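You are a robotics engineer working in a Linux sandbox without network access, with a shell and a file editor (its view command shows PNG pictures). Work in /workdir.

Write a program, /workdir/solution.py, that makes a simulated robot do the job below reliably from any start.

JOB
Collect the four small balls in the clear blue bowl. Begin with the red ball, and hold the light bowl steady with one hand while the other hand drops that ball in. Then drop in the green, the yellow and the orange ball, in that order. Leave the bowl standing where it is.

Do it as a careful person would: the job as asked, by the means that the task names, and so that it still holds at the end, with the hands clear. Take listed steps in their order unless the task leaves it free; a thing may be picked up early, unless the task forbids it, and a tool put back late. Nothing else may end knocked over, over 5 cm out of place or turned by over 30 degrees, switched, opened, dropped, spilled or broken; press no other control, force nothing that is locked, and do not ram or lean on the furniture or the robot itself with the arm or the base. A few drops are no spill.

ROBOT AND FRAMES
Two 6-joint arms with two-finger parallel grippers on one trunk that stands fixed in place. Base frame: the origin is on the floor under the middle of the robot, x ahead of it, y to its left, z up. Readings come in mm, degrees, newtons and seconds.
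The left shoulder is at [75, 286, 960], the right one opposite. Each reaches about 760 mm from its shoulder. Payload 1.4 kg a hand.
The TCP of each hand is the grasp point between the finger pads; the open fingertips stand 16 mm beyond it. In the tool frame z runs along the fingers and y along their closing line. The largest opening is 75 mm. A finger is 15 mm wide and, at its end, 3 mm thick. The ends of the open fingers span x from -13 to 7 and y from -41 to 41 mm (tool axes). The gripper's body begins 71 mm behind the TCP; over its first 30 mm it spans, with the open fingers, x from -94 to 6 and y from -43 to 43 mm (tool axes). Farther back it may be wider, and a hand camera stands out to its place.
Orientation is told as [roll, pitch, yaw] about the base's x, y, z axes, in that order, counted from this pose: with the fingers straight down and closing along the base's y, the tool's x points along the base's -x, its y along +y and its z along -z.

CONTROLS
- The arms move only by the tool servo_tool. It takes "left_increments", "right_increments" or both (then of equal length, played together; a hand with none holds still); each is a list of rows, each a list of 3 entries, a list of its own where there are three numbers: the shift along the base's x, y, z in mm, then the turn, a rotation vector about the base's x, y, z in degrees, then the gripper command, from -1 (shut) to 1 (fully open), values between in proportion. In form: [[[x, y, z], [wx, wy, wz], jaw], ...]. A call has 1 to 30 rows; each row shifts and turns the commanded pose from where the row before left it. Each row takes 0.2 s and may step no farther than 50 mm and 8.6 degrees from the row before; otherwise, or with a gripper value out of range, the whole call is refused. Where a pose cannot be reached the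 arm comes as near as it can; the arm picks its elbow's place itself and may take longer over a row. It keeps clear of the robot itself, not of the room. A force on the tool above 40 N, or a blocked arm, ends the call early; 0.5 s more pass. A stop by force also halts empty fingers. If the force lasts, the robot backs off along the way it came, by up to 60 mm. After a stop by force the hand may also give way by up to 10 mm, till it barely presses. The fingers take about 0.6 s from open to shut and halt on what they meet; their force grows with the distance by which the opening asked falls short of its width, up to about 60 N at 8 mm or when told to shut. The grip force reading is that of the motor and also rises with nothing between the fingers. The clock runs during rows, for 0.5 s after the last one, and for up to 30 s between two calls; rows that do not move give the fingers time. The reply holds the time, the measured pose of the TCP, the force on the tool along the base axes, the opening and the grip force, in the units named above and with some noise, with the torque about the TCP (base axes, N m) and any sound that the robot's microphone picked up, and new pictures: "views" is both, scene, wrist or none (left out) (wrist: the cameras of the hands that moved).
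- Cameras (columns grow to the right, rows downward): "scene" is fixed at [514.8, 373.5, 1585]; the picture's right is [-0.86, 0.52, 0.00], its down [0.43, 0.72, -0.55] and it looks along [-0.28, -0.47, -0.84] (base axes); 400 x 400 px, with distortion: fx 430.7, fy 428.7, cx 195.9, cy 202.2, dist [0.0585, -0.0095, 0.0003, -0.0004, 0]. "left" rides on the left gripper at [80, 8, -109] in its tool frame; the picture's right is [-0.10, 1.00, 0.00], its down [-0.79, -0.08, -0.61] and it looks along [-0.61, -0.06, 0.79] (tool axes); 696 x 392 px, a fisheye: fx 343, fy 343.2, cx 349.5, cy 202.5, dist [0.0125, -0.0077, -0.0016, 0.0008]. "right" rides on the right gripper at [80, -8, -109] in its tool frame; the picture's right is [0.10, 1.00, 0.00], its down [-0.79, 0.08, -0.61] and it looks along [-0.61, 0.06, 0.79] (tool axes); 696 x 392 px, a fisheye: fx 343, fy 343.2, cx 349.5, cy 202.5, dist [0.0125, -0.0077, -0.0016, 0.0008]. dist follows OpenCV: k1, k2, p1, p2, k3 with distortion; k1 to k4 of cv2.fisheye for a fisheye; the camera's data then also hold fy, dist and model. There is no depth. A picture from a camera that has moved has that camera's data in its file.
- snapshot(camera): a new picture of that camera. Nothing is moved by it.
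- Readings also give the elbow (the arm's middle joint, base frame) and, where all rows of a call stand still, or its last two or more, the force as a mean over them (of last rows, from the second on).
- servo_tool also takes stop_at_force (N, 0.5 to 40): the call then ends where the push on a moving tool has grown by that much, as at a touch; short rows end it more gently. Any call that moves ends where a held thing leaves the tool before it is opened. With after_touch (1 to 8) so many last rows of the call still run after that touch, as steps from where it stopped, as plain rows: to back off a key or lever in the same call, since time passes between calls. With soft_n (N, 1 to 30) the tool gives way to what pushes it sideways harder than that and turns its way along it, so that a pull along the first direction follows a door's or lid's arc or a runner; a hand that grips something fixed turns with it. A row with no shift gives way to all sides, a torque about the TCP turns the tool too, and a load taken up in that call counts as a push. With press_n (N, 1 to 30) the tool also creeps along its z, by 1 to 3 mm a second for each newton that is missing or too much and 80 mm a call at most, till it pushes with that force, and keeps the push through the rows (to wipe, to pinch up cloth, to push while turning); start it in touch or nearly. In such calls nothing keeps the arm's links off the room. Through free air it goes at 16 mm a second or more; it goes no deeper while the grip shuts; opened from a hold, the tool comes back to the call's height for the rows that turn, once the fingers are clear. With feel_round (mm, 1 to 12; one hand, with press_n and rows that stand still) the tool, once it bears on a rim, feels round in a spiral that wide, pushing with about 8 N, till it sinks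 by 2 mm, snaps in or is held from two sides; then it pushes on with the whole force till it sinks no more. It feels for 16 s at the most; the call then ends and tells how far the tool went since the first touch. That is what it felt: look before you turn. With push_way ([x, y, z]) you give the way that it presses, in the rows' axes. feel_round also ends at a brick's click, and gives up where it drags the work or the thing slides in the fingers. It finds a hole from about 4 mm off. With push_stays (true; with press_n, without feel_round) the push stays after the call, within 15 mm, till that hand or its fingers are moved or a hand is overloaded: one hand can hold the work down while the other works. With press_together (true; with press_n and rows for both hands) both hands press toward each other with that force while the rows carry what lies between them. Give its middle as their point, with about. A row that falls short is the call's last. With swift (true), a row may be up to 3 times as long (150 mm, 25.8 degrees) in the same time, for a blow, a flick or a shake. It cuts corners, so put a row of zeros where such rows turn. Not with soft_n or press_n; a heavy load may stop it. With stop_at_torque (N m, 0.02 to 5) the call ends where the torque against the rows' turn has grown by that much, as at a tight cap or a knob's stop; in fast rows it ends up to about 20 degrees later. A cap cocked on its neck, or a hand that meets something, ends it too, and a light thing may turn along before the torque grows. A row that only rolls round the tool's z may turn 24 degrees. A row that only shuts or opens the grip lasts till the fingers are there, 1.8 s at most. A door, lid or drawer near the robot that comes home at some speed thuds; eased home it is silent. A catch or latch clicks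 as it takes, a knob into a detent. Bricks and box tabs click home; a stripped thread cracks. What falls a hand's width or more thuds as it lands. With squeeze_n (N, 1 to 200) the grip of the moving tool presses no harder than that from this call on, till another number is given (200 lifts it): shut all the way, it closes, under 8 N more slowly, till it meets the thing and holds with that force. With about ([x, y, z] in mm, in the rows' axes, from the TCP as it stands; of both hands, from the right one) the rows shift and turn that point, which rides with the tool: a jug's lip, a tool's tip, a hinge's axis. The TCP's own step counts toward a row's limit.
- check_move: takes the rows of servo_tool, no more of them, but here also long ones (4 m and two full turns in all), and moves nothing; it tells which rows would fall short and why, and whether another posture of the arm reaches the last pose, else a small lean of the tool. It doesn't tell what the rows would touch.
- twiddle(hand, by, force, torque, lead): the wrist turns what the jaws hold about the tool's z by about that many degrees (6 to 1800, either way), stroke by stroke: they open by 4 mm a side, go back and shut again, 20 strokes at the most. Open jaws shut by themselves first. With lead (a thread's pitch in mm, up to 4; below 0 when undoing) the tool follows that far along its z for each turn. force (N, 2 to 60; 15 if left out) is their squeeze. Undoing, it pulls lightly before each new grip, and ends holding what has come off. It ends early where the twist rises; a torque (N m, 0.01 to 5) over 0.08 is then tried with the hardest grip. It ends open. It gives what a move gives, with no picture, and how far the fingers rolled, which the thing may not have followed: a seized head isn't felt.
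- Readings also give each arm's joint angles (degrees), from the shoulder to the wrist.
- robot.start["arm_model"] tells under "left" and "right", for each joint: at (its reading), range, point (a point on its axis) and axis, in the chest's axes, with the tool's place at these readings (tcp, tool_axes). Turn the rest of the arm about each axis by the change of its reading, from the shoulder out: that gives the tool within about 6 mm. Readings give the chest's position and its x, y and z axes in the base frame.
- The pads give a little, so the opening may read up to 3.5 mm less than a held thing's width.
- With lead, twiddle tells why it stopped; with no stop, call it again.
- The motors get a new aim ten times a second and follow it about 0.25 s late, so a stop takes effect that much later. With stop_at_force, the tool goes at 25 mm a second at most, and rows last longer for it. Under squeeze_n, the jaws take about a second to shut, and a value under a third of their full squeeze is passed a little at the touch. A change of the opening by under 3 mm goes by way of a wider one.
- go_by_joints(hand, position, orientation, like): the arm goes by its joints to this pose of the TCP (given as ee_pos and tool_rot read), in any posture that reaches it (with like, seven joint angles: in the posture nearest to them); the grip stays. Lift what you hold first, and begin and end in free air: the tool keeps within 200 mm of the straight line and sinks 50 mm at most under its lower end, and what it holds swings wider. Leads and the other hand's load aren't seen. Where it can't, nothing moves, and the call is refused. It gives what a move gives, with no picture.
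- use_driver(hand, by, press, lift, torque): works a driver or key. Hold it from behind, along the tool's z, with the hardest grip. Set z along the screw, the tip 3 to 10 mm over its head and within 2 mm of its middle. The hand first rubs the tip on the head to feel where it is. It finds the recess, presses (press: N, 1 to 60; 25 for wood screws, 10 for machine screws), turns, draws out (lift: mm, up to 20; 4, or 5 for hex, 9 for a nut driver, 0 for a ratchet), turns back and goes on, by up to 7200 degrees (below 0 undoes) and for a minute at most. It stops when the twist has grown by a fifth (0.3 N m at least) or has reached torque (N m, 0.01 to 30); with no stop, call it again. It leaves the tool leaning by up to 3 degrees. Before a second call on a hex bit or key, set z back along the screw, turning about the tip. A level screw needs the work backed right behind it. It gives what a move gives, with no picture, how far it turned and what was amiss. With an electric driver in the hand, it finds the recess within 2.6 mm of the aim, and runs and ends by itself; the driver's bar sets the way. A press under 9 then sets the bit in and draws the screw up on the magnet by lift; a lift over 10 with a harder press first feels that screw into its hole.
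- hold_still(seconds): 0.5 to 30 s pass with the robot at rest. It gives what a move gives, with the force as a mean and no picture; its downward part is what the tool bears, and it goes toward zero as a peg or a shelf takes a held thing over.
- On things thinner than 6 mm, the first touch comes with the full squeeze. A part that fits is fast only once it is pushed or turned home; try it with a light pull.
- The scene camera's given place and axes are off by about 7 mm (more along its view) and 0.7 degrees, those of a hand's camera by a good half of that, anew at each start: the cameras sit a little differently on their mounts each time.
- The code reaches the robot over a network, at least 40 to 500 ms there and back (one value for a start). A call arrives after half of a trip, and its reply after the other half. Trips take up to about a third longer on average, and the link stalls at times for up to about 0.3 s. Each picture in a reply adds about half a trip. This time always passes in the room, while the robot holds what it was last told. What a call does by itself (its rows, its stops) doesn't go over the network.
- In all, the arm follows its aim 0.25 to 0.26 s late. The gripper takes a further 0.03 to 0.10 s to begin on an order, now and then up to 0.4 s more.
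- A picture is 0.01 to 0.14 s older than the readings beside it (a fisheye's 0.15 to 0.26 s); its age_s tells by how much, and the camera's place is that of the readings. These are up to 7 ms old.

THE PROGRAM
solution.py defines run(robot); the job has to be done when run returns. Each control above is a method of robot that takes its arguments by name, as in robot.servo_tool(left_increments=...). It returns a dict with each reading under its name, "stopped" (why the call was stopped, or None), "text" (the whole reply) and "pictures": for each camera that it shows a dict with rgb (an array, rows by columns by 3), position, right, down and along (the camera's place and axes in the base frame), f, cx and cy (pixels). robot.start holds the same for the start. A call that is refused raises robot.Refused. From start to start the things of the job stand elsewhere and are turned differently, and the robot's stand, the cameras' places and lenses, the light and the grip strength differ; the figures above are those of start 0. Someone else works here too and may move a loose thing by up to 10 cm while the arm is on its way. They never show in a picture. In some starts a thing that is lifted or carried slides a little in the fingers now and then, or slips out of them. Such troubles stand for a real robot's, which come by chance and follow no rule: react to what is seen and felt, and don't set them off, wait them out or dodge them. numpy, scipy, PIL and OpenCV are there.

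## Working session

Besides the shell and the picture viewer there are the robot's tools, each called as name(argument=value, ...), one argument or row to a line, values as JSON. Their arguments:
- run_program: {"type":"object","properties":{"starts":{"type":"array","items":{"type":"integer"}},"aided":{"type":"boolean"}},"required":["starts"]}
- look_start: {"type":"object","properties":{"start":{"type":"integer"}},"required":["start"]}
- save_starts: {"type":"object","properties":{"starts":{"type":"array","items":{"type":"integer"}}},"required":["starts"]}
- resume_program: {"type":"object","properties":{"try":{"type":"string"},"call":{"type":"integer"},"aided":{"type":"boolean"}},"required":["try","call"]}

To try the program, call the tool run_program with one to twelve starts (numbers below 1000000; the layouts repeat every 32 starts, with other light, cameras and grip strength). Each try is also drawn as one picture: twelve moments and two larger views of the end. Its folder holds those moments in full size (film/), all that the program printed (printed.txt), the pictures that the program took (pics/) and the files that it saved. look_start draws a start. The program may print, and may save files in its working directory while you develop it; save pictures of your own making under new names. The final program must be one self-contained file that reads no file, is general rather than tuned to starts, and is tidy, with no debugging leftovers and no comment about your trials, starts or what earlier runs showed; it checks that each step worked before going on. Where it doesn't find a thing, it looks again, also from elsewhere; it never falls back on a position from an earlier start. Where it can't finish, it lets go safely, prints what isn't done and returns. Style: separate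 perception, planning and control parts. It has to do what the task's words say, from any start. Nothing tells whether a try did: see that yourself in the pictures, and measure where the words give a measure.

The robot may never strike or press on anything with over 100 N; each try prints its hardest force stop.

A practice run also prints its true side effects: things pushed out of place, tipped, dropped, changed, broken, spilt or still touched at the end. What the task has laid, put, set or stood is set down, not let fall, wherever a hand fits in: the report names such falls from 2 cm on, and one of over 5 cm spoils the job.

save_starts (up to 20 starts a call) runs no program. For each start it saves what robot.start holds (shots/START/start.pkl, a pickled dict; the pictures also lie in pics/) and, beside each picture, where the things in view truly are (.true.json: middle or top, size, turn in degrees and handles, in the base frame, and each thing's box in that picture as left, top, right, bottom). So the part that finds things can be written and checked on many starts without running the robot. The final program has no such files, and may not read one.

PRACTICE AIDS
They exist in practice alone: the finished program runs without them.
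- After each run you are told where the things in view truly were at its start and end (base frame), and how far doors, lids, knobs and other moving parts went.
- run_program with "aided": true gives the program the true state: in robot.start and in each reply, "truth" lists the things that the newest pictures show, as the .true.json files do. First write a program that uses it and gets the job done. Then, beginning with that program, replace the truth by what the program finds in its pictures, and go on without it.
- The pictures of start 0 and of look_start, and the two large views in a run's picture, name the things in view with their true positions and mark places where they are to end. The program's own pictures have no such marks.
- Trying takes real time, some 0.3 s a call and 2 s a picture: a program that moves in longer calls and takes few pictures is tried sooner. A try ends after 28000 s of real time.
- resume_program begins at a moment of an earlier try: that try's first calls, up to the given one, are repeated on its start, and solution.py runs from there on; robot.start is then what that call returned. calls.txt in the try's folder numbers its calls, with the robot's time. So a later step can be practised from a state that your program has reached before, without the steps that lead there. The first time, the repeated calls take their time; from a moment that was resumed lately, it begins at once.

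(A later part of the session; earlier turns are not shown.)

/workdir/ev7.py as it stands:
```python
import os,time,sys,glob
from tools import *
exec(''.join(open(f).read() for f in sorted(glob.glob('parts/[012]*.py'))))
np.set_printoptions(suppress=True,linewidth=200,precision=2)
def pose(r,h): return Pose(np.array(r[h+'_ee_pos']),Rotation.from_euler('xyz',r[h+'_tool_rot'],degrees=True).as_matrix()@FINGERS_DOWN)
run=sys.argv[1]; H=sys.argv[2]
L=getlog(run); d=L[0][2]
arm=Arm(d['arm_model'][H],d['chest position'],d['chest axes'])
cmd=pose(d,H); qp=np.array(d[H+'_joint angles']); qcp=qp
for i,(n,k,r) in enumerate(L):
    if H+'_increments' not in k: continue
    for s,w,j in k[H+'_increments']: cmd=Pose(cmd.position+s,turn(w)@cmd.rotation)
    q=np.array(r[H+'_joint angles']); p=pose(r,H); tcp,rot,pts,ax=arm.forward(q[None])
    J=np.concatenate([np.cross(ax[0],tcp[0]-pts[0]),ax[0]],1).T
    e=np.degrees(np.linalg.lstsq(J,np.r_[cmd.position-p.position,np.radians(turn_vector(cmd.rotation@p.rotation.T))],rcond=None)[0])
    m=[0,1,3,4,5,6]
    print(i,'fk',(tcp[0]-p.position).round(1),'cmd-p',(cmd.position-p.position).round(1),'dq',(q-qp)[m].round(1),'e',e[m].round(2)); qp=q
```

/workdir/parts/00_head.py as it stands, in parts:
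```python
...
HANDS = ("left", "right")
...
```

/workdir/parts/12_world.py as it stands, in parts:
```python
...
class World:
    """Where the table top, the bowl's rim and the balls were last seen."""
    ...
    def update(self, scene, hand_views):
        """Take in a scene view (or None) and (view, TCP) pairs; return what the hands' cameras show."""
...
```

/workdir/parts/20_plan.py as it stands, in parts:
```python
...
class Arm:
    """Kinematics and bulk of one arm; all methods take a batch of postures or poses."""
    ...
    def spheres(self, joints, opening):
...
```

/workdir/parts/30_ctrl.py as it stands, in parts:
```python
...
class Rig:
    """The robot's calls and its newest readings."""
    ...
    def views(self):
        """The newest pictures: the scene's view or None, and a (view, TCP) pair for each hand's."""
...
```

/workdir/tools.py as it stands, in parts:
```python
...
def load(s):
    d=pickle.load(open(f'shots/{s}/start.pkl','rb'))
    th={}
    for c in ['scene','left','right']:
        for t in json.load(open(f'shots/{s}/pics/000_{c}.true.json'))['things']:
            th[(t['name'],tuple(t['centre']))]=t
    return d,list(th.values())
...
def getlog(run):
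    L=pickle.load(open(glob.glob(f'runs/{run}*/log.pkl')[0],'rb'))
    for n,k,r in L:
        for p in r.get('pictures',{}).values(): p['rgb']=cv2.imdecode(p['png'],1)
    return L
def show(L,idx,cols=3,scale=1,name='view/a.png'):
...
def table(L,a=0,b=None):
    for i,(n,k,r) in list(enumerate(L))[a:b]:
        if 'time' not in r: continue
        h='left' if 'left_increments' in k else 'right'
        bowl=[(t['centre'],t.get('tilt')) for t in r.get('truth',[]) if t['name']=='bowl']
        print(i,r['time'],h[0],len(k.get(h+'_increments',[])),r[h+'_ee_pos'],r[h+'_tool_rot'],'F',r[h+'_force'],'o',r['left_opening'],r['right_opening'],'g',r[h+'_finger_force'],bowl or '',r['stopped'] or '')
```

View /workdir/view/a.png

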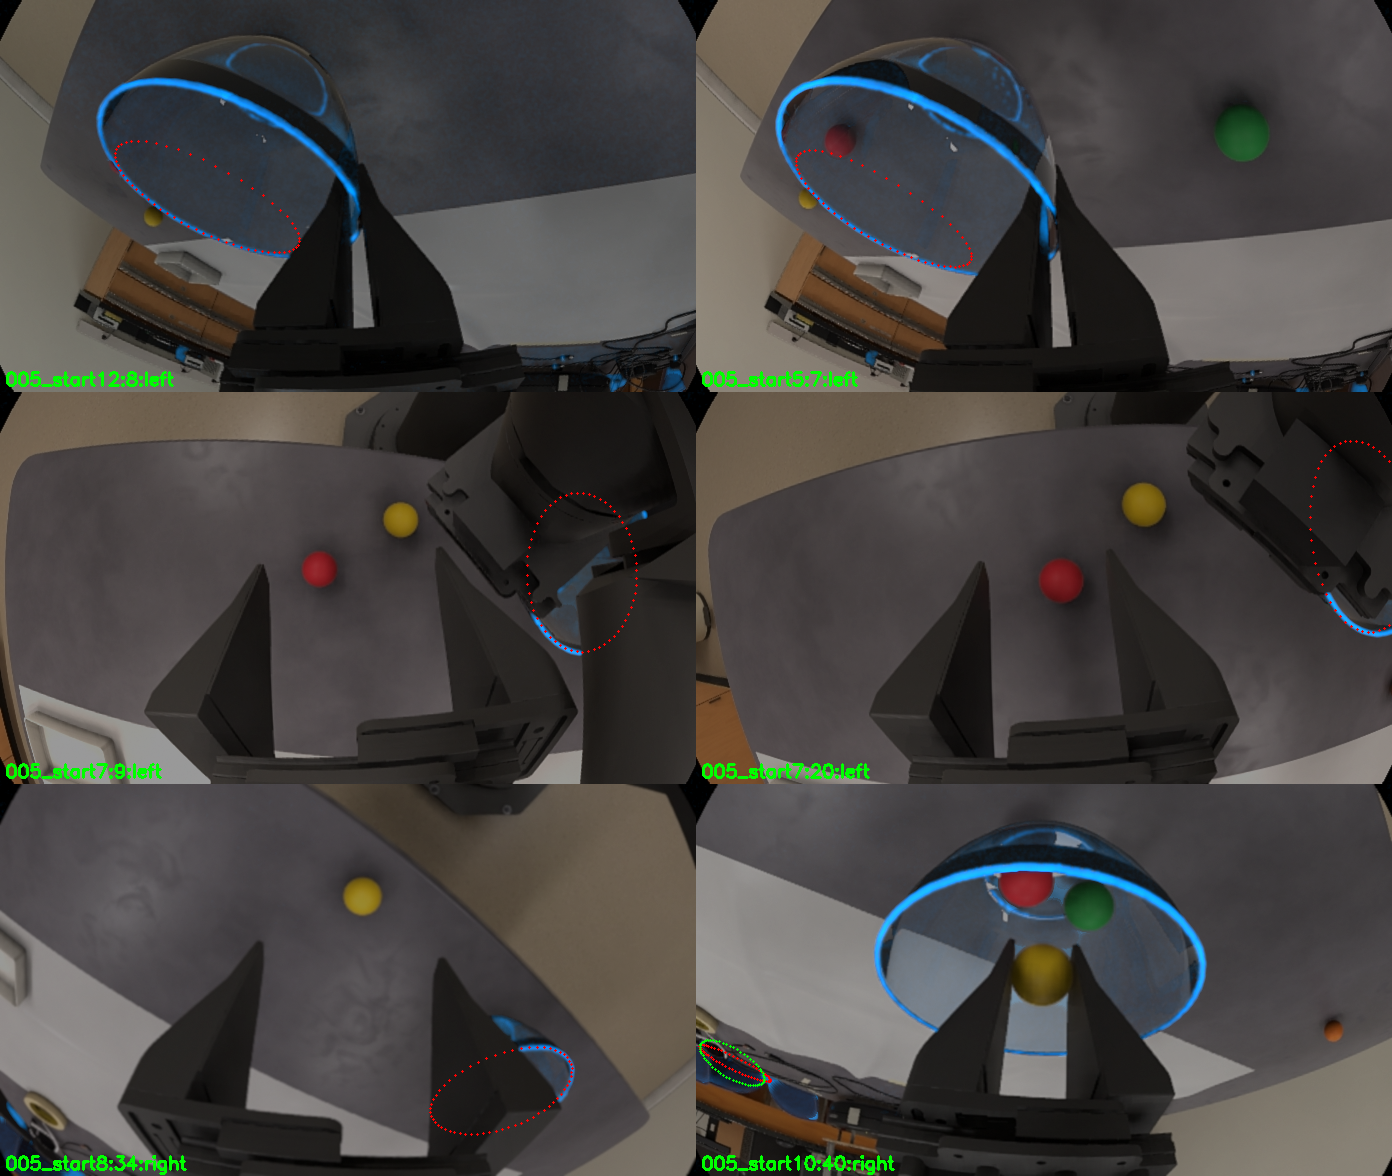

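```bash
cd /workdir && grep -v '^    ' runs/005_start7/printed.txt | cut -c1-200 | head -30; python3 ev7.py 005_start7 right | head -40; python3 - <<'EOF'
from tools import *
import numpy as np
for s in [1,2,3,4,5,6,8,9,10,11,12]:
    L=pickle.load(open(f'runs/005_start{s}/log.pkl','rb'))
    o=[]
    for i,(n,k,r) in enumerate(L):
        if k.get('squeeze_n'):
            h='left' if 'left_increments' in k else 'right'
            o.append((h[0],r[h+'_opening'],r[h+'_finger_force'],L[i+1][2][h+'_opening'],L[i+1][2][h+'_finger_force']))
    print(s,o)
EOF
```

```text
Trying again: the left hand has no free way.
  ! 16 {'heard': 'thud'}
Trying again: the left hand has no free way.
  ! 26 {'heard': 'thud'}
  ! 31 {'right hand out of reach, approached as far as the arm can': 'row 2 (row 2: the arm would meet the other arm; short by 16.0 mm and 0.0 degrees)'}
Trying again: the right hand fell 612 mm and 54 degrees short.
Trying again: the right hand does not settle at the bowl.
Trying again: the left hand has no free way.
Trying again: the left hand does not settle at the bowl.
Trying again: the left hand has no free way.
  ! 78 {'heard': 'thud'}
Stopping: the red ball could not be brought in.
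Not in the bowl: red, green, yellow, orange.
2 fk [-0.2  0.2 -0.2] cmd-p [-0.9  1.2 -1.2] dq [-39.6  -5.5  15.6 -24.3   0.2   0. ] e [-0.27 -0.76  1.03 -0.77 -0.54  0.12]
3 fk [0.1 0.3 0.2] cmd-p [-1.4  0.9 -2.3] dq [ 98.1  34.9 -30.   -0.2 -16.7  59. ] e [ 0.05  0.62 -0.3   0.2  -0.5   0.15]
4 fk [-0.4  0.3  0.4] cmd-p [-1.8 -0.2 -4.5] dq [ 0.1  5.5 -0.3 -7.4 -3.2  0.2] e [ 0.03  0.67  0.05 -0.07 -0.45 -0.  ]
5 fk [-0.   0.3  0.5] cmd-p [-3.1 -0.4 -6.2] dq [ 0.2  3.5  1.5 -5.4  0.   0.3] e [ 0.09  1.1  -0.3   0.27 -0.68 -0.05]
6 fk [-0.4  0.3  0. ] cmd-p [-1.7  2.4 -3.5] dq [ 0.6  4.9 -0.5 -2.7 -0.5  0.4] e [ 0.23  1.01 -0.88  0.22 -0.31  0.07]
7 fk [-0.4  0.  -0.4] cmd-p [-1.9  1.7 -2.5] dq [ 0.   0.1 -0.5  0.   0.1  0. ] e [ 0.29  0.49 -0.25 -0.18 -0.04  0.18]
8 fk [-0.2  0.1  0.1] cmd-p [-1.8  1.5 -2.5] dq [ 0.   0.1 -0.3  0.3  0.   0.1] e [ 0.28  0.34  0.02 -0.44 -0.01  0.18]
29 fk [0.3 0.1 0.5] cmd-p [-1.6 -0.5 -2.3] dq [ 0.1  0.1 -0.2 -0.3  0.   0. ] e [ 0.13  0.25  0.11 -0.04 -0.03  0.07]
30 fk [ 0.2 -0.1  0. ] cmd-p [2.  2.1 9.7] dq [-1.  -7.6  0.   9.7  0.  -0.9] e [-0.15 -1.   -0.44  0.22 -0.27 -0.3 ]
31 fk [ 0.1 -0.3 -0.4] cmd-p [  60.8 -605.2   53.6] dq [-0.1 -1.9 -6.9  8.7 -0.1 -0.2] e [ -37.43 -130.41  190.87  -48.99   31.39   -0.51]
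32 fk [0.3 0.2 0. ] cmd-p [  60.8 -605.2   53.5] dq [ 0.   0.  -0.1  0.   0.   0.1] e [ -37.38 -130.54  191.06  -49.06   31.4    -0.53]
33 fk [ 0.3  0.1 -0.1] cmd-p [  60.8 -605.3   53.4] dq [0. 0. 0. 0. 0. 0.] e [ -37.39 -130.55  191.11  -49.09   31.4    -0.53]
35 fk [0.  0.  0.3] cmd-p [  58.9 -606.4   50.3] dq [ 3.8 -6.8  9.8 -7.3  6.5 18.1] e [ -33.32 -117.47  158.53  -22.59   28.43    2.72]
36 fk [ 0.4 -0.2 -0.2] cmd-p [  59.3 -605.4   50.3] dq [  0.   -0.2  10.2 -12.8  -1.7   1.2] e [ -34.36 -110.04  147.43  -16.64   25.91    1.14]
37 fk [-0.  -0.1 -0.4] cmd-p [  60.6 -605.6   42.7] dq [ 0.   3.7  0.1 -4.1 -0.7  0.2] e [ -33.99 -107.68  152.9   -23.56   25.63    1.02]
38 fk [0. 0. 0.] cmd-p [  59.7 -607.8   40.4] dq [-0.2  5.5  0.2 -6.3 -0.4  0.1] e [ -33.41 -104.54  159.51  -32.49   25.84    0.96]
39 fk [0.5 0.3 0.6] cmd-p [  59.  -606.4   41.8] dq [  0.5   5.8 -11.3  10.1   2.3  -0.5] e [ -30.34 -113.55  183.13  -49.66   30.06    4.19]
40 fk [0.4 0.1 0.4] cmd-p [  60.  -604.6   52.2] dq [-0.1 -4.1 10.4 -8.3 -1.3  0. ] e [ -32.68 -105.91  163.43  -37.45   27.3     2.33]
41 fk [-0.3 -0.   0.4] cmd-p [  59.1 -605.5   41.7] dq [  0.3  10.2 -24.6  18.8   2.1  -0.1] e [ -28.39 -133.18  225.5   -73.63   31.35    6.68]
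42 fk [-0.3 -0.1 -0.5] cmd-p [  61.8 -605.6   54.9] dq [-0.2 -6.8 -0.3  8.7  0.  -0.2] e [ -30.05 -135.27  213.04  -60.3    31.41    5.34]
45 fk [0.5 0.3 0.1] cmd-p [  60.  -606.8   50.3] dq [-0.1 -8.9  6.7 -3.3  0.2  0. ] e [ -31.54 -125.6   180.84  -36.91   28.19    4.15]
46 fk [ 0.3 -0.2 -0.1] cmd-p [  61.1 -605.3   50.5] dq [ -0.2  -0.1  10.1 -11.8  -2.5   0.1] e [ -32.7  -115.51  165.    -29.32   26.6     2.72]
47 fk [-0.1  0.  -0.1] cmd-p [  62.2 -605.5   41.8] dq [-0.1  3.1  0.3 -4.  -0.4  0.1] e [ -32.39 -113.32  169.38  -34.95   26.56    2.88]
48 fk [0.4 0.3 0.8] cmd-p [  62.  -604.3   43. ] dq [-0.1  5.7 -0.1 -5.3  0.   0.1] e [ -31.71 -111.02  177.02  -45.2    26.93    3.45]
49 fk [-0.5  0.2  0.2] cmd-p [  60.  -606.4   42.5] dq [ 0.   0.4 -0.7  0.2  0.   0. ] e [ -31.48 -112.02  179.37  -46.35   26.93    3.55]
52 fk [ 0.1 -0.2  0.2] cmd-p [  59.8 -606.5   42.5] dq [-0.1  0.   0.   0.   0.   0. ] e [ -31.56 -111.96  179.26  -46.31   26.94    3.46]
53 fk [ 0.  -0.1  0.2] cmd-p [  60.6 -607.5   53.1] dq [-0.4 -8.2  0.3  8.7 -0.1 -0.2] e [ -33.46 -115.14  165.53  -29.7    26.64    1.52]
54 fk [ 0.  -0.2  0.4] cmd-p [  57.1 -606.    47.1] dq [-101.9  -39.1   24.3   15.4   14.6  -78. ] e [-80.4   64.72 -70.93 -24.94  -1.56 -39.13]
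63 fk [-0.3  0.1 -0. ] cmd-p [  58.3 -606.6   47.2] dq [ 0.  -0.1  0.2  0.2  0.1  0. ] e [-80.72  64.8  -71.05 -25.2   -1.46 -39.51]
64 fk [-0.3  0.1 -0. ] cmd-p [  58.3 -606.6   47.2] dq [0. 0. 0. 0. 0. 0.] e [-80.72  64.8  -71.05 -25.2   -1.46 -39.51]
66 fk [ 0.1  0.  -0.2] cmd-p [  59.5 -605.    43. ] dq [103.1  38.  -33.5  -3.1 -11.5  77.3] e [ -31.27 -123.63  178.95  -36.42   28.64    4.81]
67 fk [-0.3 -0.   0.5] cmd-p [  60.3 -607.6   41.2] dq [ -0.4   0.5   8.5 -12.3  -3.1   1.2] e [ -32.37 -115.04  166.1   -29.03   26.66    2.67]
68 fk [ 0.3 -0.2  0. ] cmd-p [  60.9 -608.4   39.9] dq [-0.3  4.2  0.3 -4.1  0.1  0.1] e [ -32.21 -113.37  172.39  -37.32   26.89    2.47]
69 fk [ 0.4  0.1 -0.1] cmd-p [  59.7 -608.    39.9] dq [-0.2  4.6  0.2 -4.9 -0.2 -0.4] e [ -31.76 -111.52  178.91  -46.25   27.11    2.88]
70 fk [-0.1  0.   0.3] cmd-p [  59.8 -608.8   40.5] dq [ 0.1  0.   0.1 -0.3  0.   0. ] e [ -31.72 -111.51  178.71  -45.72   26.97    2.89]
81 fk [ 0.4 -0.5 -0.3] cmd-p [  59.8 -608.9   40.6] dq [-0.1  0.1  0.   0.  -0.1  0. ] e [ -31.83 -111.44  178.73  -45.82   27.06    2.77]
82 fk [-0.1 -0.1 -0.3] cmd-p [  61.7 -607.1   53.6] dq [-0.4 -8.2  0.7  9.  -0.1 -0.3] e [ -33.84 -114.33  164.33  -29.54   26.98    0.95]
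84 fk [-0.1 -0.3  0.3] cmd-p [  57.8 -606.8   47.7] dq [-101.5  -39.    23.9   15.2   14.9  -78.2] e [-81.15  63.97 -70.49 -25.21  -1.89 -39.6 ]
1 [('l', 6.0, 16.8, 6.1, 16.9), ('r', 24.8, 21.3, 24.8, 21.3), ('l', 25.0, 20.4, 25.0, 20.4), ('r', 25.0, 21.4, 25.0, 21.0), ('l', 25.0, 21.0, 25.0, 20.9)]
2 [('l', 6.0, 21.5, 6.0, 21.5), ('r', 25.1, 20.5, 25.1, 20.9), ('l', 25.0, 20.9, 25.0, 21.0), ('r', 25.1, 22.4, 25.1, 22.2), ('l', 25.2, 21.0, 25.2, 21.8)]
3 [('l', 5.4, 18.0, 5.4, 18.0), ('r', 24.9, 22.0, 24.9, 21.6), ('l', 25.1, 22.6, 25.1, 22.5), ('r', 24.8, 23.0, 24.8, 22.5), ('l', 25.1, 22.3, 25.1, 21.7)]
4 [('l', 4.4, 18.4, 4.4, 18.2), ('r', 25.1, 21.4, 25.1, 21.5), ('l', 25.1, 20.9, 25.1, 21.3), ('r', 24.7, 21.3, 24.7, 21.7), ('l', 24.9, 20.7, 24.7, 21.1)]
5 [('l', 3.1, 16.9, 3.1, 16.2), ('r', 25.1, 23.4, 25.1, 23.6), ('l', 25.4, 24.0, 25.4, 24.5), ('r', 25.2, 24.5, 25.2, 23.8), ('l', 25.5, 23.0, 25.5, 23.1)]
6 [('l', 5.6, 17.3, 5.6, 17.5), ('r', 25.2, 22.3, 25.2, 22.3), ('l', 25.2, 21.7, 25.2, 22.3), ('r', 25.1, 22.6, 25.1, 22.7), ('l', 25.0, 22.0, 25.0, 21.8)]
8 [('l', 6.1, 17.9, 6.1, 17.2), ('r', 25.3, 22.2, 25.3, 22.3), ('l', 25.2, 22.3, 25.2, 22.2), ('r', 25.0, 21.7, 25.0, 21.2), ('l', 25.1, 22.2, 25.1, 22.7)]
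9 [('l', 5.3, 15.8, 5.3, 15.6), ('r', 25.0, 25.1, 25.0, 25.0), ('l', 25.0, 24.2, 24.9, 24.1), ('r', 25.2, 25.5, 25.2, 24.3), ('l', 24.9, 25.5, 24.9, 25.5)]
10 [('l', 3.8, 15.1, 3.8, 14.9), ('r', 24.8, 23.6, 24.8, 23.9), ('l', 25.0, 23.8, 25.0, 23.1), ('r', 25.1, 24.1, 25.1, 24.3), ('l', 24.9, 24.8, 24.9, 24.1)]
11 [('l', 6.1, 18.7, 6.1, 19.2), ('r', 24.7, 22.4, 24.7, 22.1), ('l', 25.1, 21.7, 25.1, 21.7), ('r', 25.1, 21.8, 25.1, 22.4), ('l', 25.1, 22.3, 25.1, 22.0)]
12 [('l', 4.6, 11.0, 4.6, 11.1), ('r', 24.8, 20.2, 24.8, 21.0), ('l', 25.2, 21.0, 24.9, 26.8), ('r', 25.2, 21.2, 25.2, 21.7), ('l', 25.0, 20.5, 25.0, 21.3)]
```

```bash
cd /workdir && cat > ev10.py <<'EOF'
import os,time,sys,glob
from tools import *
exec(''.join(open(f).read() for f in sorted(glob.glob('parts/[012]*.py'))))
np.set_printoptions(suppress=True,linewidth=200,precision=1)
for s in range(1,13):
    L=pickle.load(open(f'runs/005_start{s}/log.pkl','rb')); d=L[0][2]
    arms={h:Arm(d['arm_model'][h],d['chest position'],d['chest axes']) for h in HANDS}
    out=[]
    for i,(n,k,r) in enumerate(L):
        S=[arms[h].spheres(np.array(r[h+'_joint angles'])[None],r[h+'_opening']) for h in HANDS]
        g=np.linalg.norm(S[0][0][0][:,None]-S[1][0][0][None],axis=2)-S[0][1][:,None]-S[1][1][None]
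        a,b=np.unravel_index(g.argmin(),g.shape)
        out.append((round(g.min(),1),i,int(a),int(b)))
    print(s,len(S[0][1]),sorted(out)[:4], [o for o in out if s==7 and o[1] in (30,31)])
EOF
python3 ev10.py | sed 's/np.float64//g'; ls runs/005_start7 runs/005_start7/film; python3 -c "
from tools import *
L=getlog('005_start7')
table(L,28,33)
show(L,[(28,'scene'),(32,'scene')],2,1.5)"
```

```text
1 72 [((12.9), 18, 54, 29), ((13.8), 16, 54, 53), ((14.4), 17, 54, 53), ((17.7), 15, 54, 29)] []
2 72 [((5.8), 18, 54, 37), ((6.0), 17, 22, 39), ((7.7), 16, 54, 53), ((19.0), 15, 68, 71)] []
3 72 [((18.2), 19, 54, 39), ((18.8), 16, 54, 31), ((21.2), 18, 54, 56), ((21.6), 17, 54, 56)] []
4 72 [((10.2), 14, 68, 71), ((13.1), 17, 68, 71), ((13.6), 15, 54, 51), ((14.1), 16, 54, 51)] []
5 72 [((11.4), 17, 54, 50), ((11.4), 18, 54, 50), ((37.7), 19, 54, 25), ((38.7), 16, 54, 25)] []
6 72 [((0.6), 29, 54, 17), ((2.0), 28, 54, 53), ((2.5), 27, 54, 53), ((22.0), 26, 54, 31)] []
7 72 [((10.1), 9, 47, 71), ((10.3), 71, 27, 50), ((19.5), 19, 3, 48), ((20.6), 32, 66, 71)] [((22.2), 30, 59, 71), ((20.9), 31, 66, 71)]
8 72 [((8.9), 17, 38, 32), ((10.4), 16, 54, 51), ((12.7), 18, 54, 16), ((27.3), 15, 54, 24)] []
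9 72 [((13.2), 15, 54, 53), ((13.2), 16, 54, 53), ((17.4), 14, 54, 29), ((17.6), 17, 54, 29)] []
10 72 [((4.5), 15, 51, 50), ((4.6), 16, 51, 50), ((12.4), 17, 54, 43), ((19.4), 14, 71, 50)] []
11 72 [((0.2), 18, 22, 24), ((2.0), 17, 22, 24), ((4.5), 19, 54, 16), ((16.6), 16, 68, 71)] []
12 72 [((21.5), 19, 54, 50), ((21.6), 18, 54, 50), ((25.8), 20, 48, 48), ((40.2), 17, 48, 32)] []
runs/005_start7:
calls.txt
film
film.png
log.pkl
pics
printed.txt
solution.py

runs/005_start7/film:
00_0s.png
01_29s.png
02_54s.png
03_64s.png
04_77s.png
05_91s.png
06_114s.png
07_138s.png
08_151s.png
09_174s.png
10_216s.png
11_233s.png
28 76.9 l 2 [389.6, 91.4, 864.0] [0.9, 35.1, 45.3] F [0.5, -0.5, -1.3] o 36.2 5.2 g 0.0 [([230.0, 202.0, 780.0], 3)] 
29 80.4 r 3 [218.0, 148.4, 819.1] [20.0, 10.9, 3.6] F [-0.9, 0.0, 0.8] o 36.2 29.9 g 0.0 [([229.0, 202.0, 778.0], 0)] 
30 81.8 r 4 [214.4, 126.5, 874.4] [18.5, 11.7, 3.2] F [1.2, 1.1, -2.7] o 36.2 29.9 g 0.2 [([229.0, 202.0, 778.0], 0)] 
31 82.9 r 23 [215.7, 127.5, 918.3] [18.7, 11.7, 3.2] F [-2.1, -1.7, -1.5] o 36.2 74.6 g 0.1 [([229.0, 202.0, 778.0], 0)] 
32 83.8 r 2 [215.7, 127.5, 918.4] [18.7, 11.7, 3.2] F [-0.6, -0.1, -3.5] o 36.2 74.6 g 0.0 [([229.0, 202.0, 778.0], 0)] 
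```

View /workdir/view/a.png

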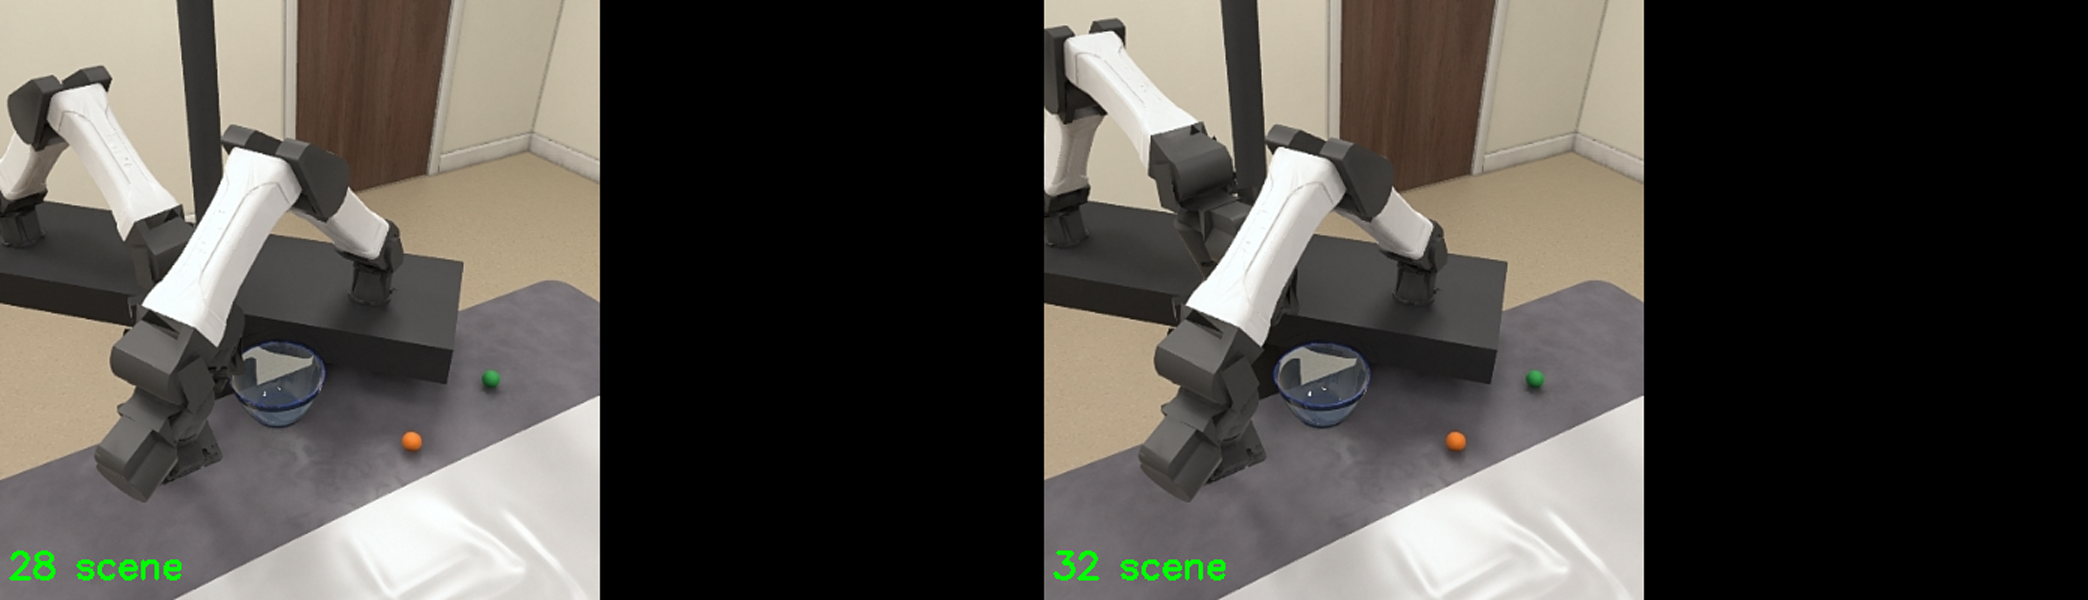

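```bash
cd /workdir && grep 'bowl' runs/005_start7/printed.txt | head -40; python3 -c "
from tools import *
L=getlog('005_start7')
table(L,35,43)
table(L,55,63)
"; python3 ev9.py 005_start7:37:right 005_start7:38:right 005_start7:39:right 005_start7:40:right 005_start7:58:left 005_start7:59:left
```

```text
    4 right bowl 0.9 [-20.1  11.9 100.4]
    5 right bowl 0.45 [-12.3  -7.3  63.5]
    6 right bowl 0 [-2.8 -3.9 31.1]
    7 right bowl 0 [-0.9  2.5 -2.1]
    8 right bowl 0 [ 0.3 -0.2 -1.1]
    36 right bowl 0.9 [-11.9  -9.7  97.6]
    37 right bowl 0.45 [-14.3  -3.1  62.1]
    38 right bowl 0 [-10.8  -5.4  38.4]
    39 right bowl 0 [-4.6 10.9  6.7]
    40 right bowl 0 [  7.3 -14.5  -5.3]
    41 right bowl 0 [-12.3  38.2   2. ]
    42 right bowl None [  6.4 -14.5   4.7]
Trying again: the right hand does not settle at the bowl.
    46 right bowl 0.9 [-11.6 -11.   98.3]
    47 right bowl 0.45 [-15.9  -3.5  61.1]
    48 right bowl 0 [-10.2  -4.9  39.9]
    49 right bowl 0 [ 0.   0.2 -1.8]
    56 left bowl 0.9 [  7.6 -12.1 111.9]
    57 left bowl 0.45 [ 3.8  9.8 60.8]
    58 left bowl 0 [ 3.   3.9 32.1]
    59 left bowl 0 [-0.1  1.6  0.4]
    60 left bowl 0 [-3.  -7.1  9.4]
    61 left bowl 0 [ -0.3   6.3 -11.1]
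    62 left bowl None [-0.9  3.7 -2.9]
Trying again: the left hand does not settle at the bowl.
    67 right bowl 0.9 [-14.6  -4.3  97.2]
    68 right bowl 0.45 [-17.6  -6.6  61.6]
    69 right bowl 0 [-8.6 -4.5 32.8]
    70 right bowl 0 [ 0.8 -0.8 -1.1]
Not in the bowl: red, green, yellow, orange.
35 101.4 r 6 [199.1, 134.2, 919.4] [16.6, 9.5, -11.7] F [3.6, 3.8, 0.0] o 74.9 74.6 g 0.2 [([229.0, 202.0, 778.0], 0)] 
36 104.0 r 6 [194.0, 135.4, 883.0] [19.6, 10.7, -11.8] F [-1.6, -2.1, -1.0] o 74.9 51.0 g 0.1 [([229.0, 202.0, 778.0], 0)] 
37 106.2 r 6 [197.0, 144.1, 859.8] [20.1, 11.3, -11.7] F [-1.2, -2.5, 0.5] o 74.9 30.9 g 0.1 [([229.0, 202.0, 778.0], 0)] 
38 108.3 r 6 [202.7, 153.7, 822.8] [20.8, 11.5, -11.7] F [-1.0, 0.2, 1.1] o 74.9 30.9 g 0.0 [([229.0, 202.0, 778.0], 0)] 
39 110.1 r 4 [209.9, 163.8, 818.2] [15.6, 10.5, -12.3] F [-1.7, -4.0, 0.6] o 74.9 30.9 g 0.0 [([229.0, 202.0, 778.0], 0)] 
40 112.0 r 5 [198.9, 148.4, 810.3] [17.9, 11.2, -11.7] F [1.2, 3.6, -2.0] o 74.9 30.9 g 0.1 [([230.0, 201.0, 778.0], 0)] 
41 114.0 r 6 [220.9, 182.7, 828.0] [13.2, 10.3, -12.7] F [-2.5, -6.6, 0.2] o 74.9 30.9 g 0.2 [([240.0, 224.0, 778.0], 0)] 
42 115.7 r 4 [213.2, 164.2, 882.1] [11.7, 10.7, -13.0] F [4.5, 7.4, -1.1] o 74.9 30.9 g 0.1 [([240.0, 224.0, 778.0], 0)] 
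55 159.4 l 11 [255.4, 319.2, 915.4] [-15.6, -5.6, -13.1] F [2.1, 2.5, -0.1] o 74.9 74.4 g 0.0 [([241.0, 224.0, 778.0], 0)] 
56 162.1 l 7 [251.9, 292.5, 872.2] [-19.9, -4.1, -13.7] F [3.3, 3.1, 0.7] o 35.0 74.4 g 0.0 [([241.0, 224.0, 778.0], 0)] 
57 164.2 l 6 [252.7, 289.5, 843.3] [-19.6, -4.2, -13.7] F [1.1, 1.1, 1.8] o 29.8 74.4 g 0.1 [([241.0, 224.0, 778.0], 0)] 
58 166.2 l 6 [250.8, 283.1, 811.9] [-18.8, -4.0, -13.6] F [-0.6, 1.2, 0.7] o 29.8 74.4 g 0.0 [([241.0, 224.0, 778.0], 0)] 
59 168.0 l 4 [250.1, 283.5, 810.5] [-18.8, -3.5, -13.2] F [-0.7, -0.2, 0.9] o 29.8 74.4 g 0.1 [([241.0, 224.0, 778.0], 0)] 
60 169.6 l 4 [249.7, 275.4, 802.2] [-19.0, -4.9, -13.2] F [2.4, 1.0, -0.6] o 29.8 74.4 g 0.0 [([241.0, 224.0, 778.0], 0)] 
61 171.2 l 4 [249.7, 281.4, 809.8] [-19.4, -3.8, -13.1] F [-1.0, -0.6, -1.1] o 29.8 74.4 g 0.2 [([241.0, 224.0, 778.0], 0)] 
62 173.0 l 4 [254.7, 300.2, 875.2] [-19.7, -3.6, -13.1] F [-2.3, -1.2, -2.5] o 29.8 74.4 g 0.1 [([241.0, 224.0, 778.0], 0)] 
005_start7:37:right [222.5 214.6 828. ] Rim(centre=array([224.4, 214.3, 824.4]), normal=array([ 0. , -0.1,  1. ]), outline=np.float64(0.6583333333333333))
005_start7:38:right [220.7 212.8 828. ] Rim(centre=array([224.3, 212.7, 824.9]), normal=array([ 0. , -0.1,  1. ]), outline=np.float64(0.5666666666666667))
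005_start7:39:right [218.6 212.  828. ] Rim(centre=array([222.4, 212.9, 823.9]), normal=array([ 0. , -0.1,  1. ]), outline=np.float64(0.6583333333333333))
005_start7:40:right [219.5 211.8 828. ] Rim(centre=array([224.1, 210.8, 825.6]), normal=array([ 0. , -0.1,  1. ]), outline=np.float64(0.5583333333333333))
005_start7:58:left [242. 205. 816.] Rim(centre=array([241.1, 220.7, 820.4]), normal=array([0., 0., 1.]), outline=np.float64(0.825))
005_start7:59:left [242. 205. 816.] Rim(centre=array([241.2, 221.2, 820.7]), normal=array([0., 0., 1.]), outline=np.float64(0.825))
```

View /workdir/view/a.png

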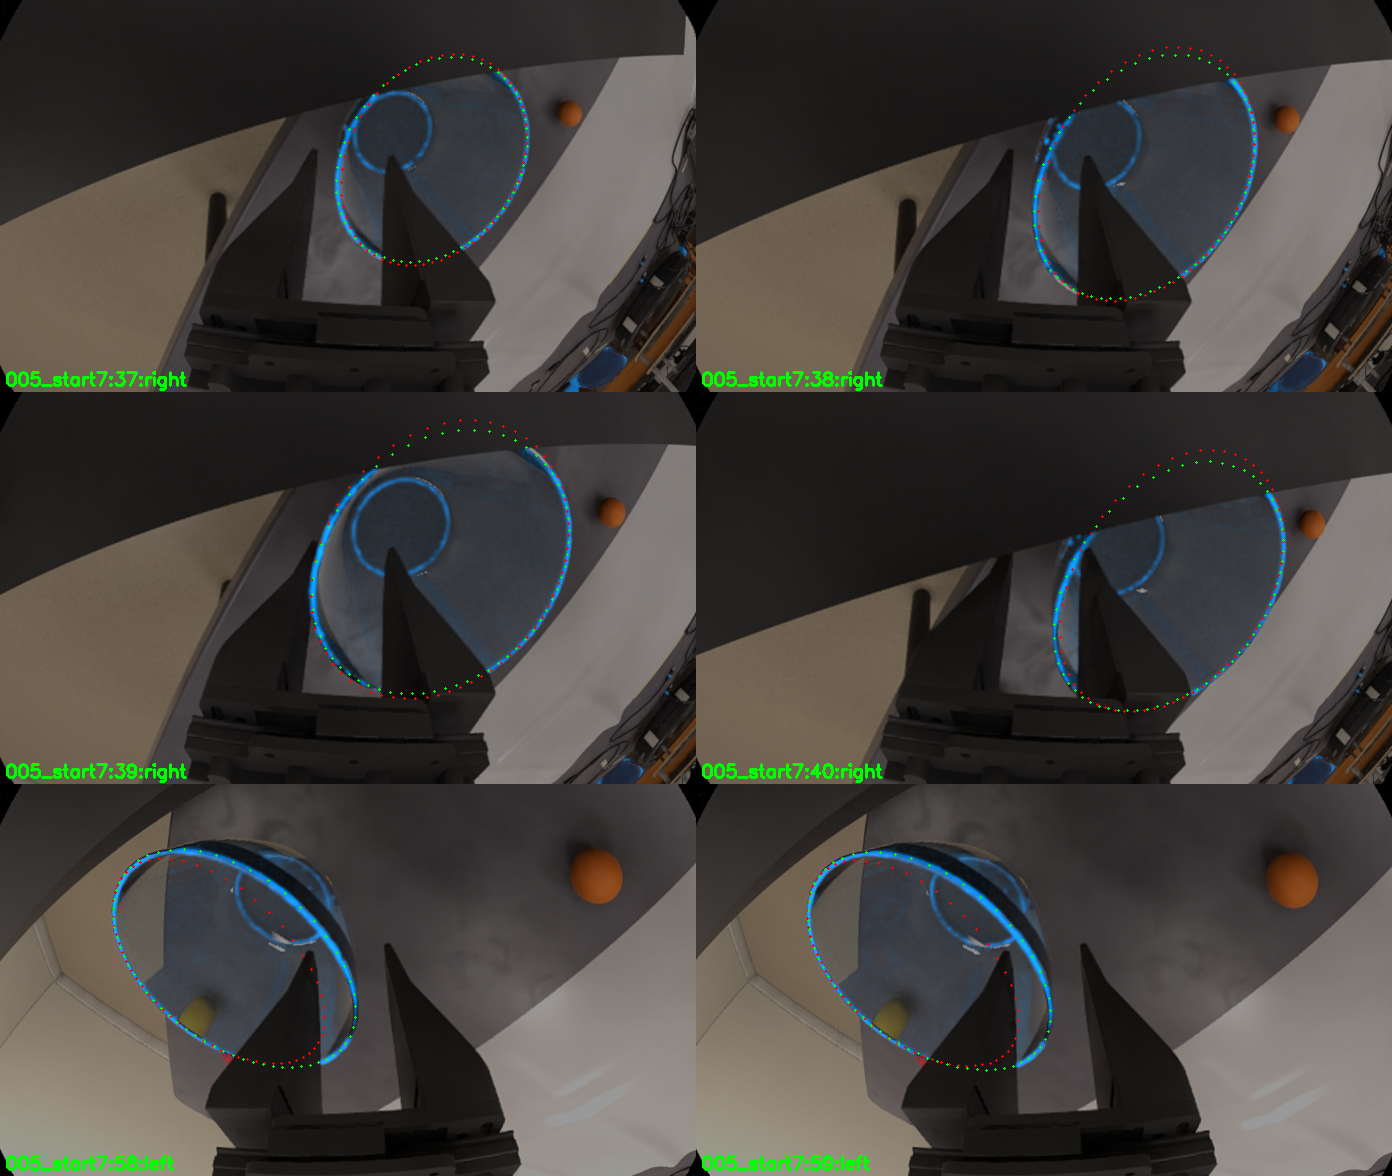

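```bash
cd /workdir && cat > replay.py <<'EOF'
import os,time,sys,glob
from tools import *
exec(''.join(open(f).read() for f in sorted(glob.glob('parts/[0123]*.py'))))
def trace(*a): pass
np.set_printoptions(suppress=True,linewidth=200,precision=1)
def getlog(run):
    L=pickle.load(open(f'runs/{run}/log.pkl','rb'))
    for n,k,r in L:
        for p in r.get('pictures',{}).values(): p['rgb']=cv2.imdecode(p['png'],1)
    return L
if __name__=='__main__':
    L=getlog(sys.argv[1]); a,b=int(sys.argv[2]),int(sys.argv[3])
    class R: start=L[0][2]; Refused=Exception
    rig=Rig(R); w=World()
    for i,(n,k,r) in enumerate(L[:b]):
        if not r.get('pictures'): continue
        rig.reading=r; near=w.update(*rig.views())
        if i>=a:
            print(i,list(r['pictures']),'table %.0f'%w.table,'|',*[f"{n}:{s.place} o{s.found.outline:.2f}"+(f" n{np.degrees(s.found.normal[:2])}" if n=='bowl' else '') for n,s in near.items()])
            if len(sys.argv)>4: print('     known',*[f"{n}:{s.place}" for n,s in w.known.items()]); print('     true ',*[f"{t['name']}:{t['centre']}" for t in r.get('truth',[]) if t['name'] in ('ball','bowl')])
EOF
python3 replay.py 005_start7 35 62
```

```text
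35 ['scene', 'right'] table 752 | bowl:[222.2 213.7 829.7] o0.78 n[ 0.8 -3.6] red:[379.9 103.8 756.3] o1.00 yellow:[313.7 110.  759. ] o1.00 orange:[238.7 415.4 774.6] o1.00
36 ['right'] table 752 | bowl:[224.  212.7 829.2] o0.69 n[ 1.2 -3.9] yellow:[315.  109.  758.7] o0.86 orange:[240.8 416.1 773.9] o0.99
37 ['right'] table 752 | bowl:[225.2 211.8 828.1] o0.66 n[ 1.1 -4. ] orange:[241.6 412.5 774.7] o1.00
38 ['right'] table 752 | bowl:[232.5 226.  822.3] o0.40 n[0.4 0.8] orange:[242.7 412.4 774. ] o0.97
39 ['right'] table 752 | bowl:[223.2 210.6 827.7] o0.66 n[ 1.2 -3.5] orange:[239.5 413.2 773. ] o0.97
40 ['right'] table 752 | bowl:[243.4 242.7 816.5] o0.43 n[1.3 4. ] orange:[241.5 412.6 775.1] o0.88
41 ['right'] table 752 | bowl:[233.9 232.1 828.4] o0.84 n[ 1.1 -3.5] orange:[239.2 410.9 773.9] o1.00
43 ['scene', 'left'] table 752 |
44 ['scene', 'left'] table 752 |
45 ['scene', 'right'] table 752 | bowl:[233.2 235.  830.4] o0.94 n[ 0.9 -3.6] red:[379.9 103.6 756.4] o1.00 yellow:[314.4 110.  758.1] o0.74 orange:[239.  414.3 775. ] o1.00
46 ['right'] table 752 | bowl:[235.3 232.5 829.8] o0.88 n[ 1.1 -3.4] orange:[241.8 412.5 773.8] o1.00
47 ['right'] table 752 | bowl:[236.2 232.8 828.8] o0.83 n[ 0.9 -3.8] orange:[242.4 412.1 774.2] o1.00
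48 ['right'] table 752 | bowl:[236.6 231.1 828.9] o0.73 n[ 1.2 -3.4] orange:[243.2 410.7 774.2] o1.00
49 ['right'] table 752 | bowl:[237.5 229.9 829.4] o0.76 n[ 1.7 -4. ] orange:[242.  408.8 775. ] o0.93
50 ['scene', 'left'] table 752 |
51 ['scene', 'left'] table 752 |
55 ['scene', 'left'] table 752 | bowl:[237.4 214.8 820. ] o0.92 n[1.5 3.4] red:[387.6  55.3 745.7] o0.61 yellow:[313.5  77.3 758.5] o0.72 orange:[243.3 385.7 754.3] o1.00
56 ['left'] table 752 | bowl:[238.6 218.  820.1] o0.79 n[1.5 2.7] red:[383.4  69.2 753.4] o0.67 orange:[244.7 388.2 752.3] o1.00
57 ['left'] table 751 | bowl:[239.2 219.6 820.1] o0.84 n[1.6 2.6] red:[380.4  75.8 756.9] o0.81 orange:[245.7 389.6 752. ] o1.00
58 ['left'] table 751 | bowl:[240.2 221.2 819.3] o0.82 n[2.  2.3] orange:[246.4 391.3 751.1] o1.00
59 ['left'] table 751 | bowl:[239.9 210.2 813.5] o0.53 n[-0.3  3.7] orange:[246.2 391.8 751.3] o1.00
60 ['left'] table 750 | bowl:[240.4 221.6 818.8] o0.82 n[2.  2.2] orange:[246.9 391.7 750.4] o1.00
61 ['left'] table 750 | bowl:[240.4 222.3 819.6] o0.82 n[2.  2.3] orange:[245.9 392.6 751.1] o1.00
```

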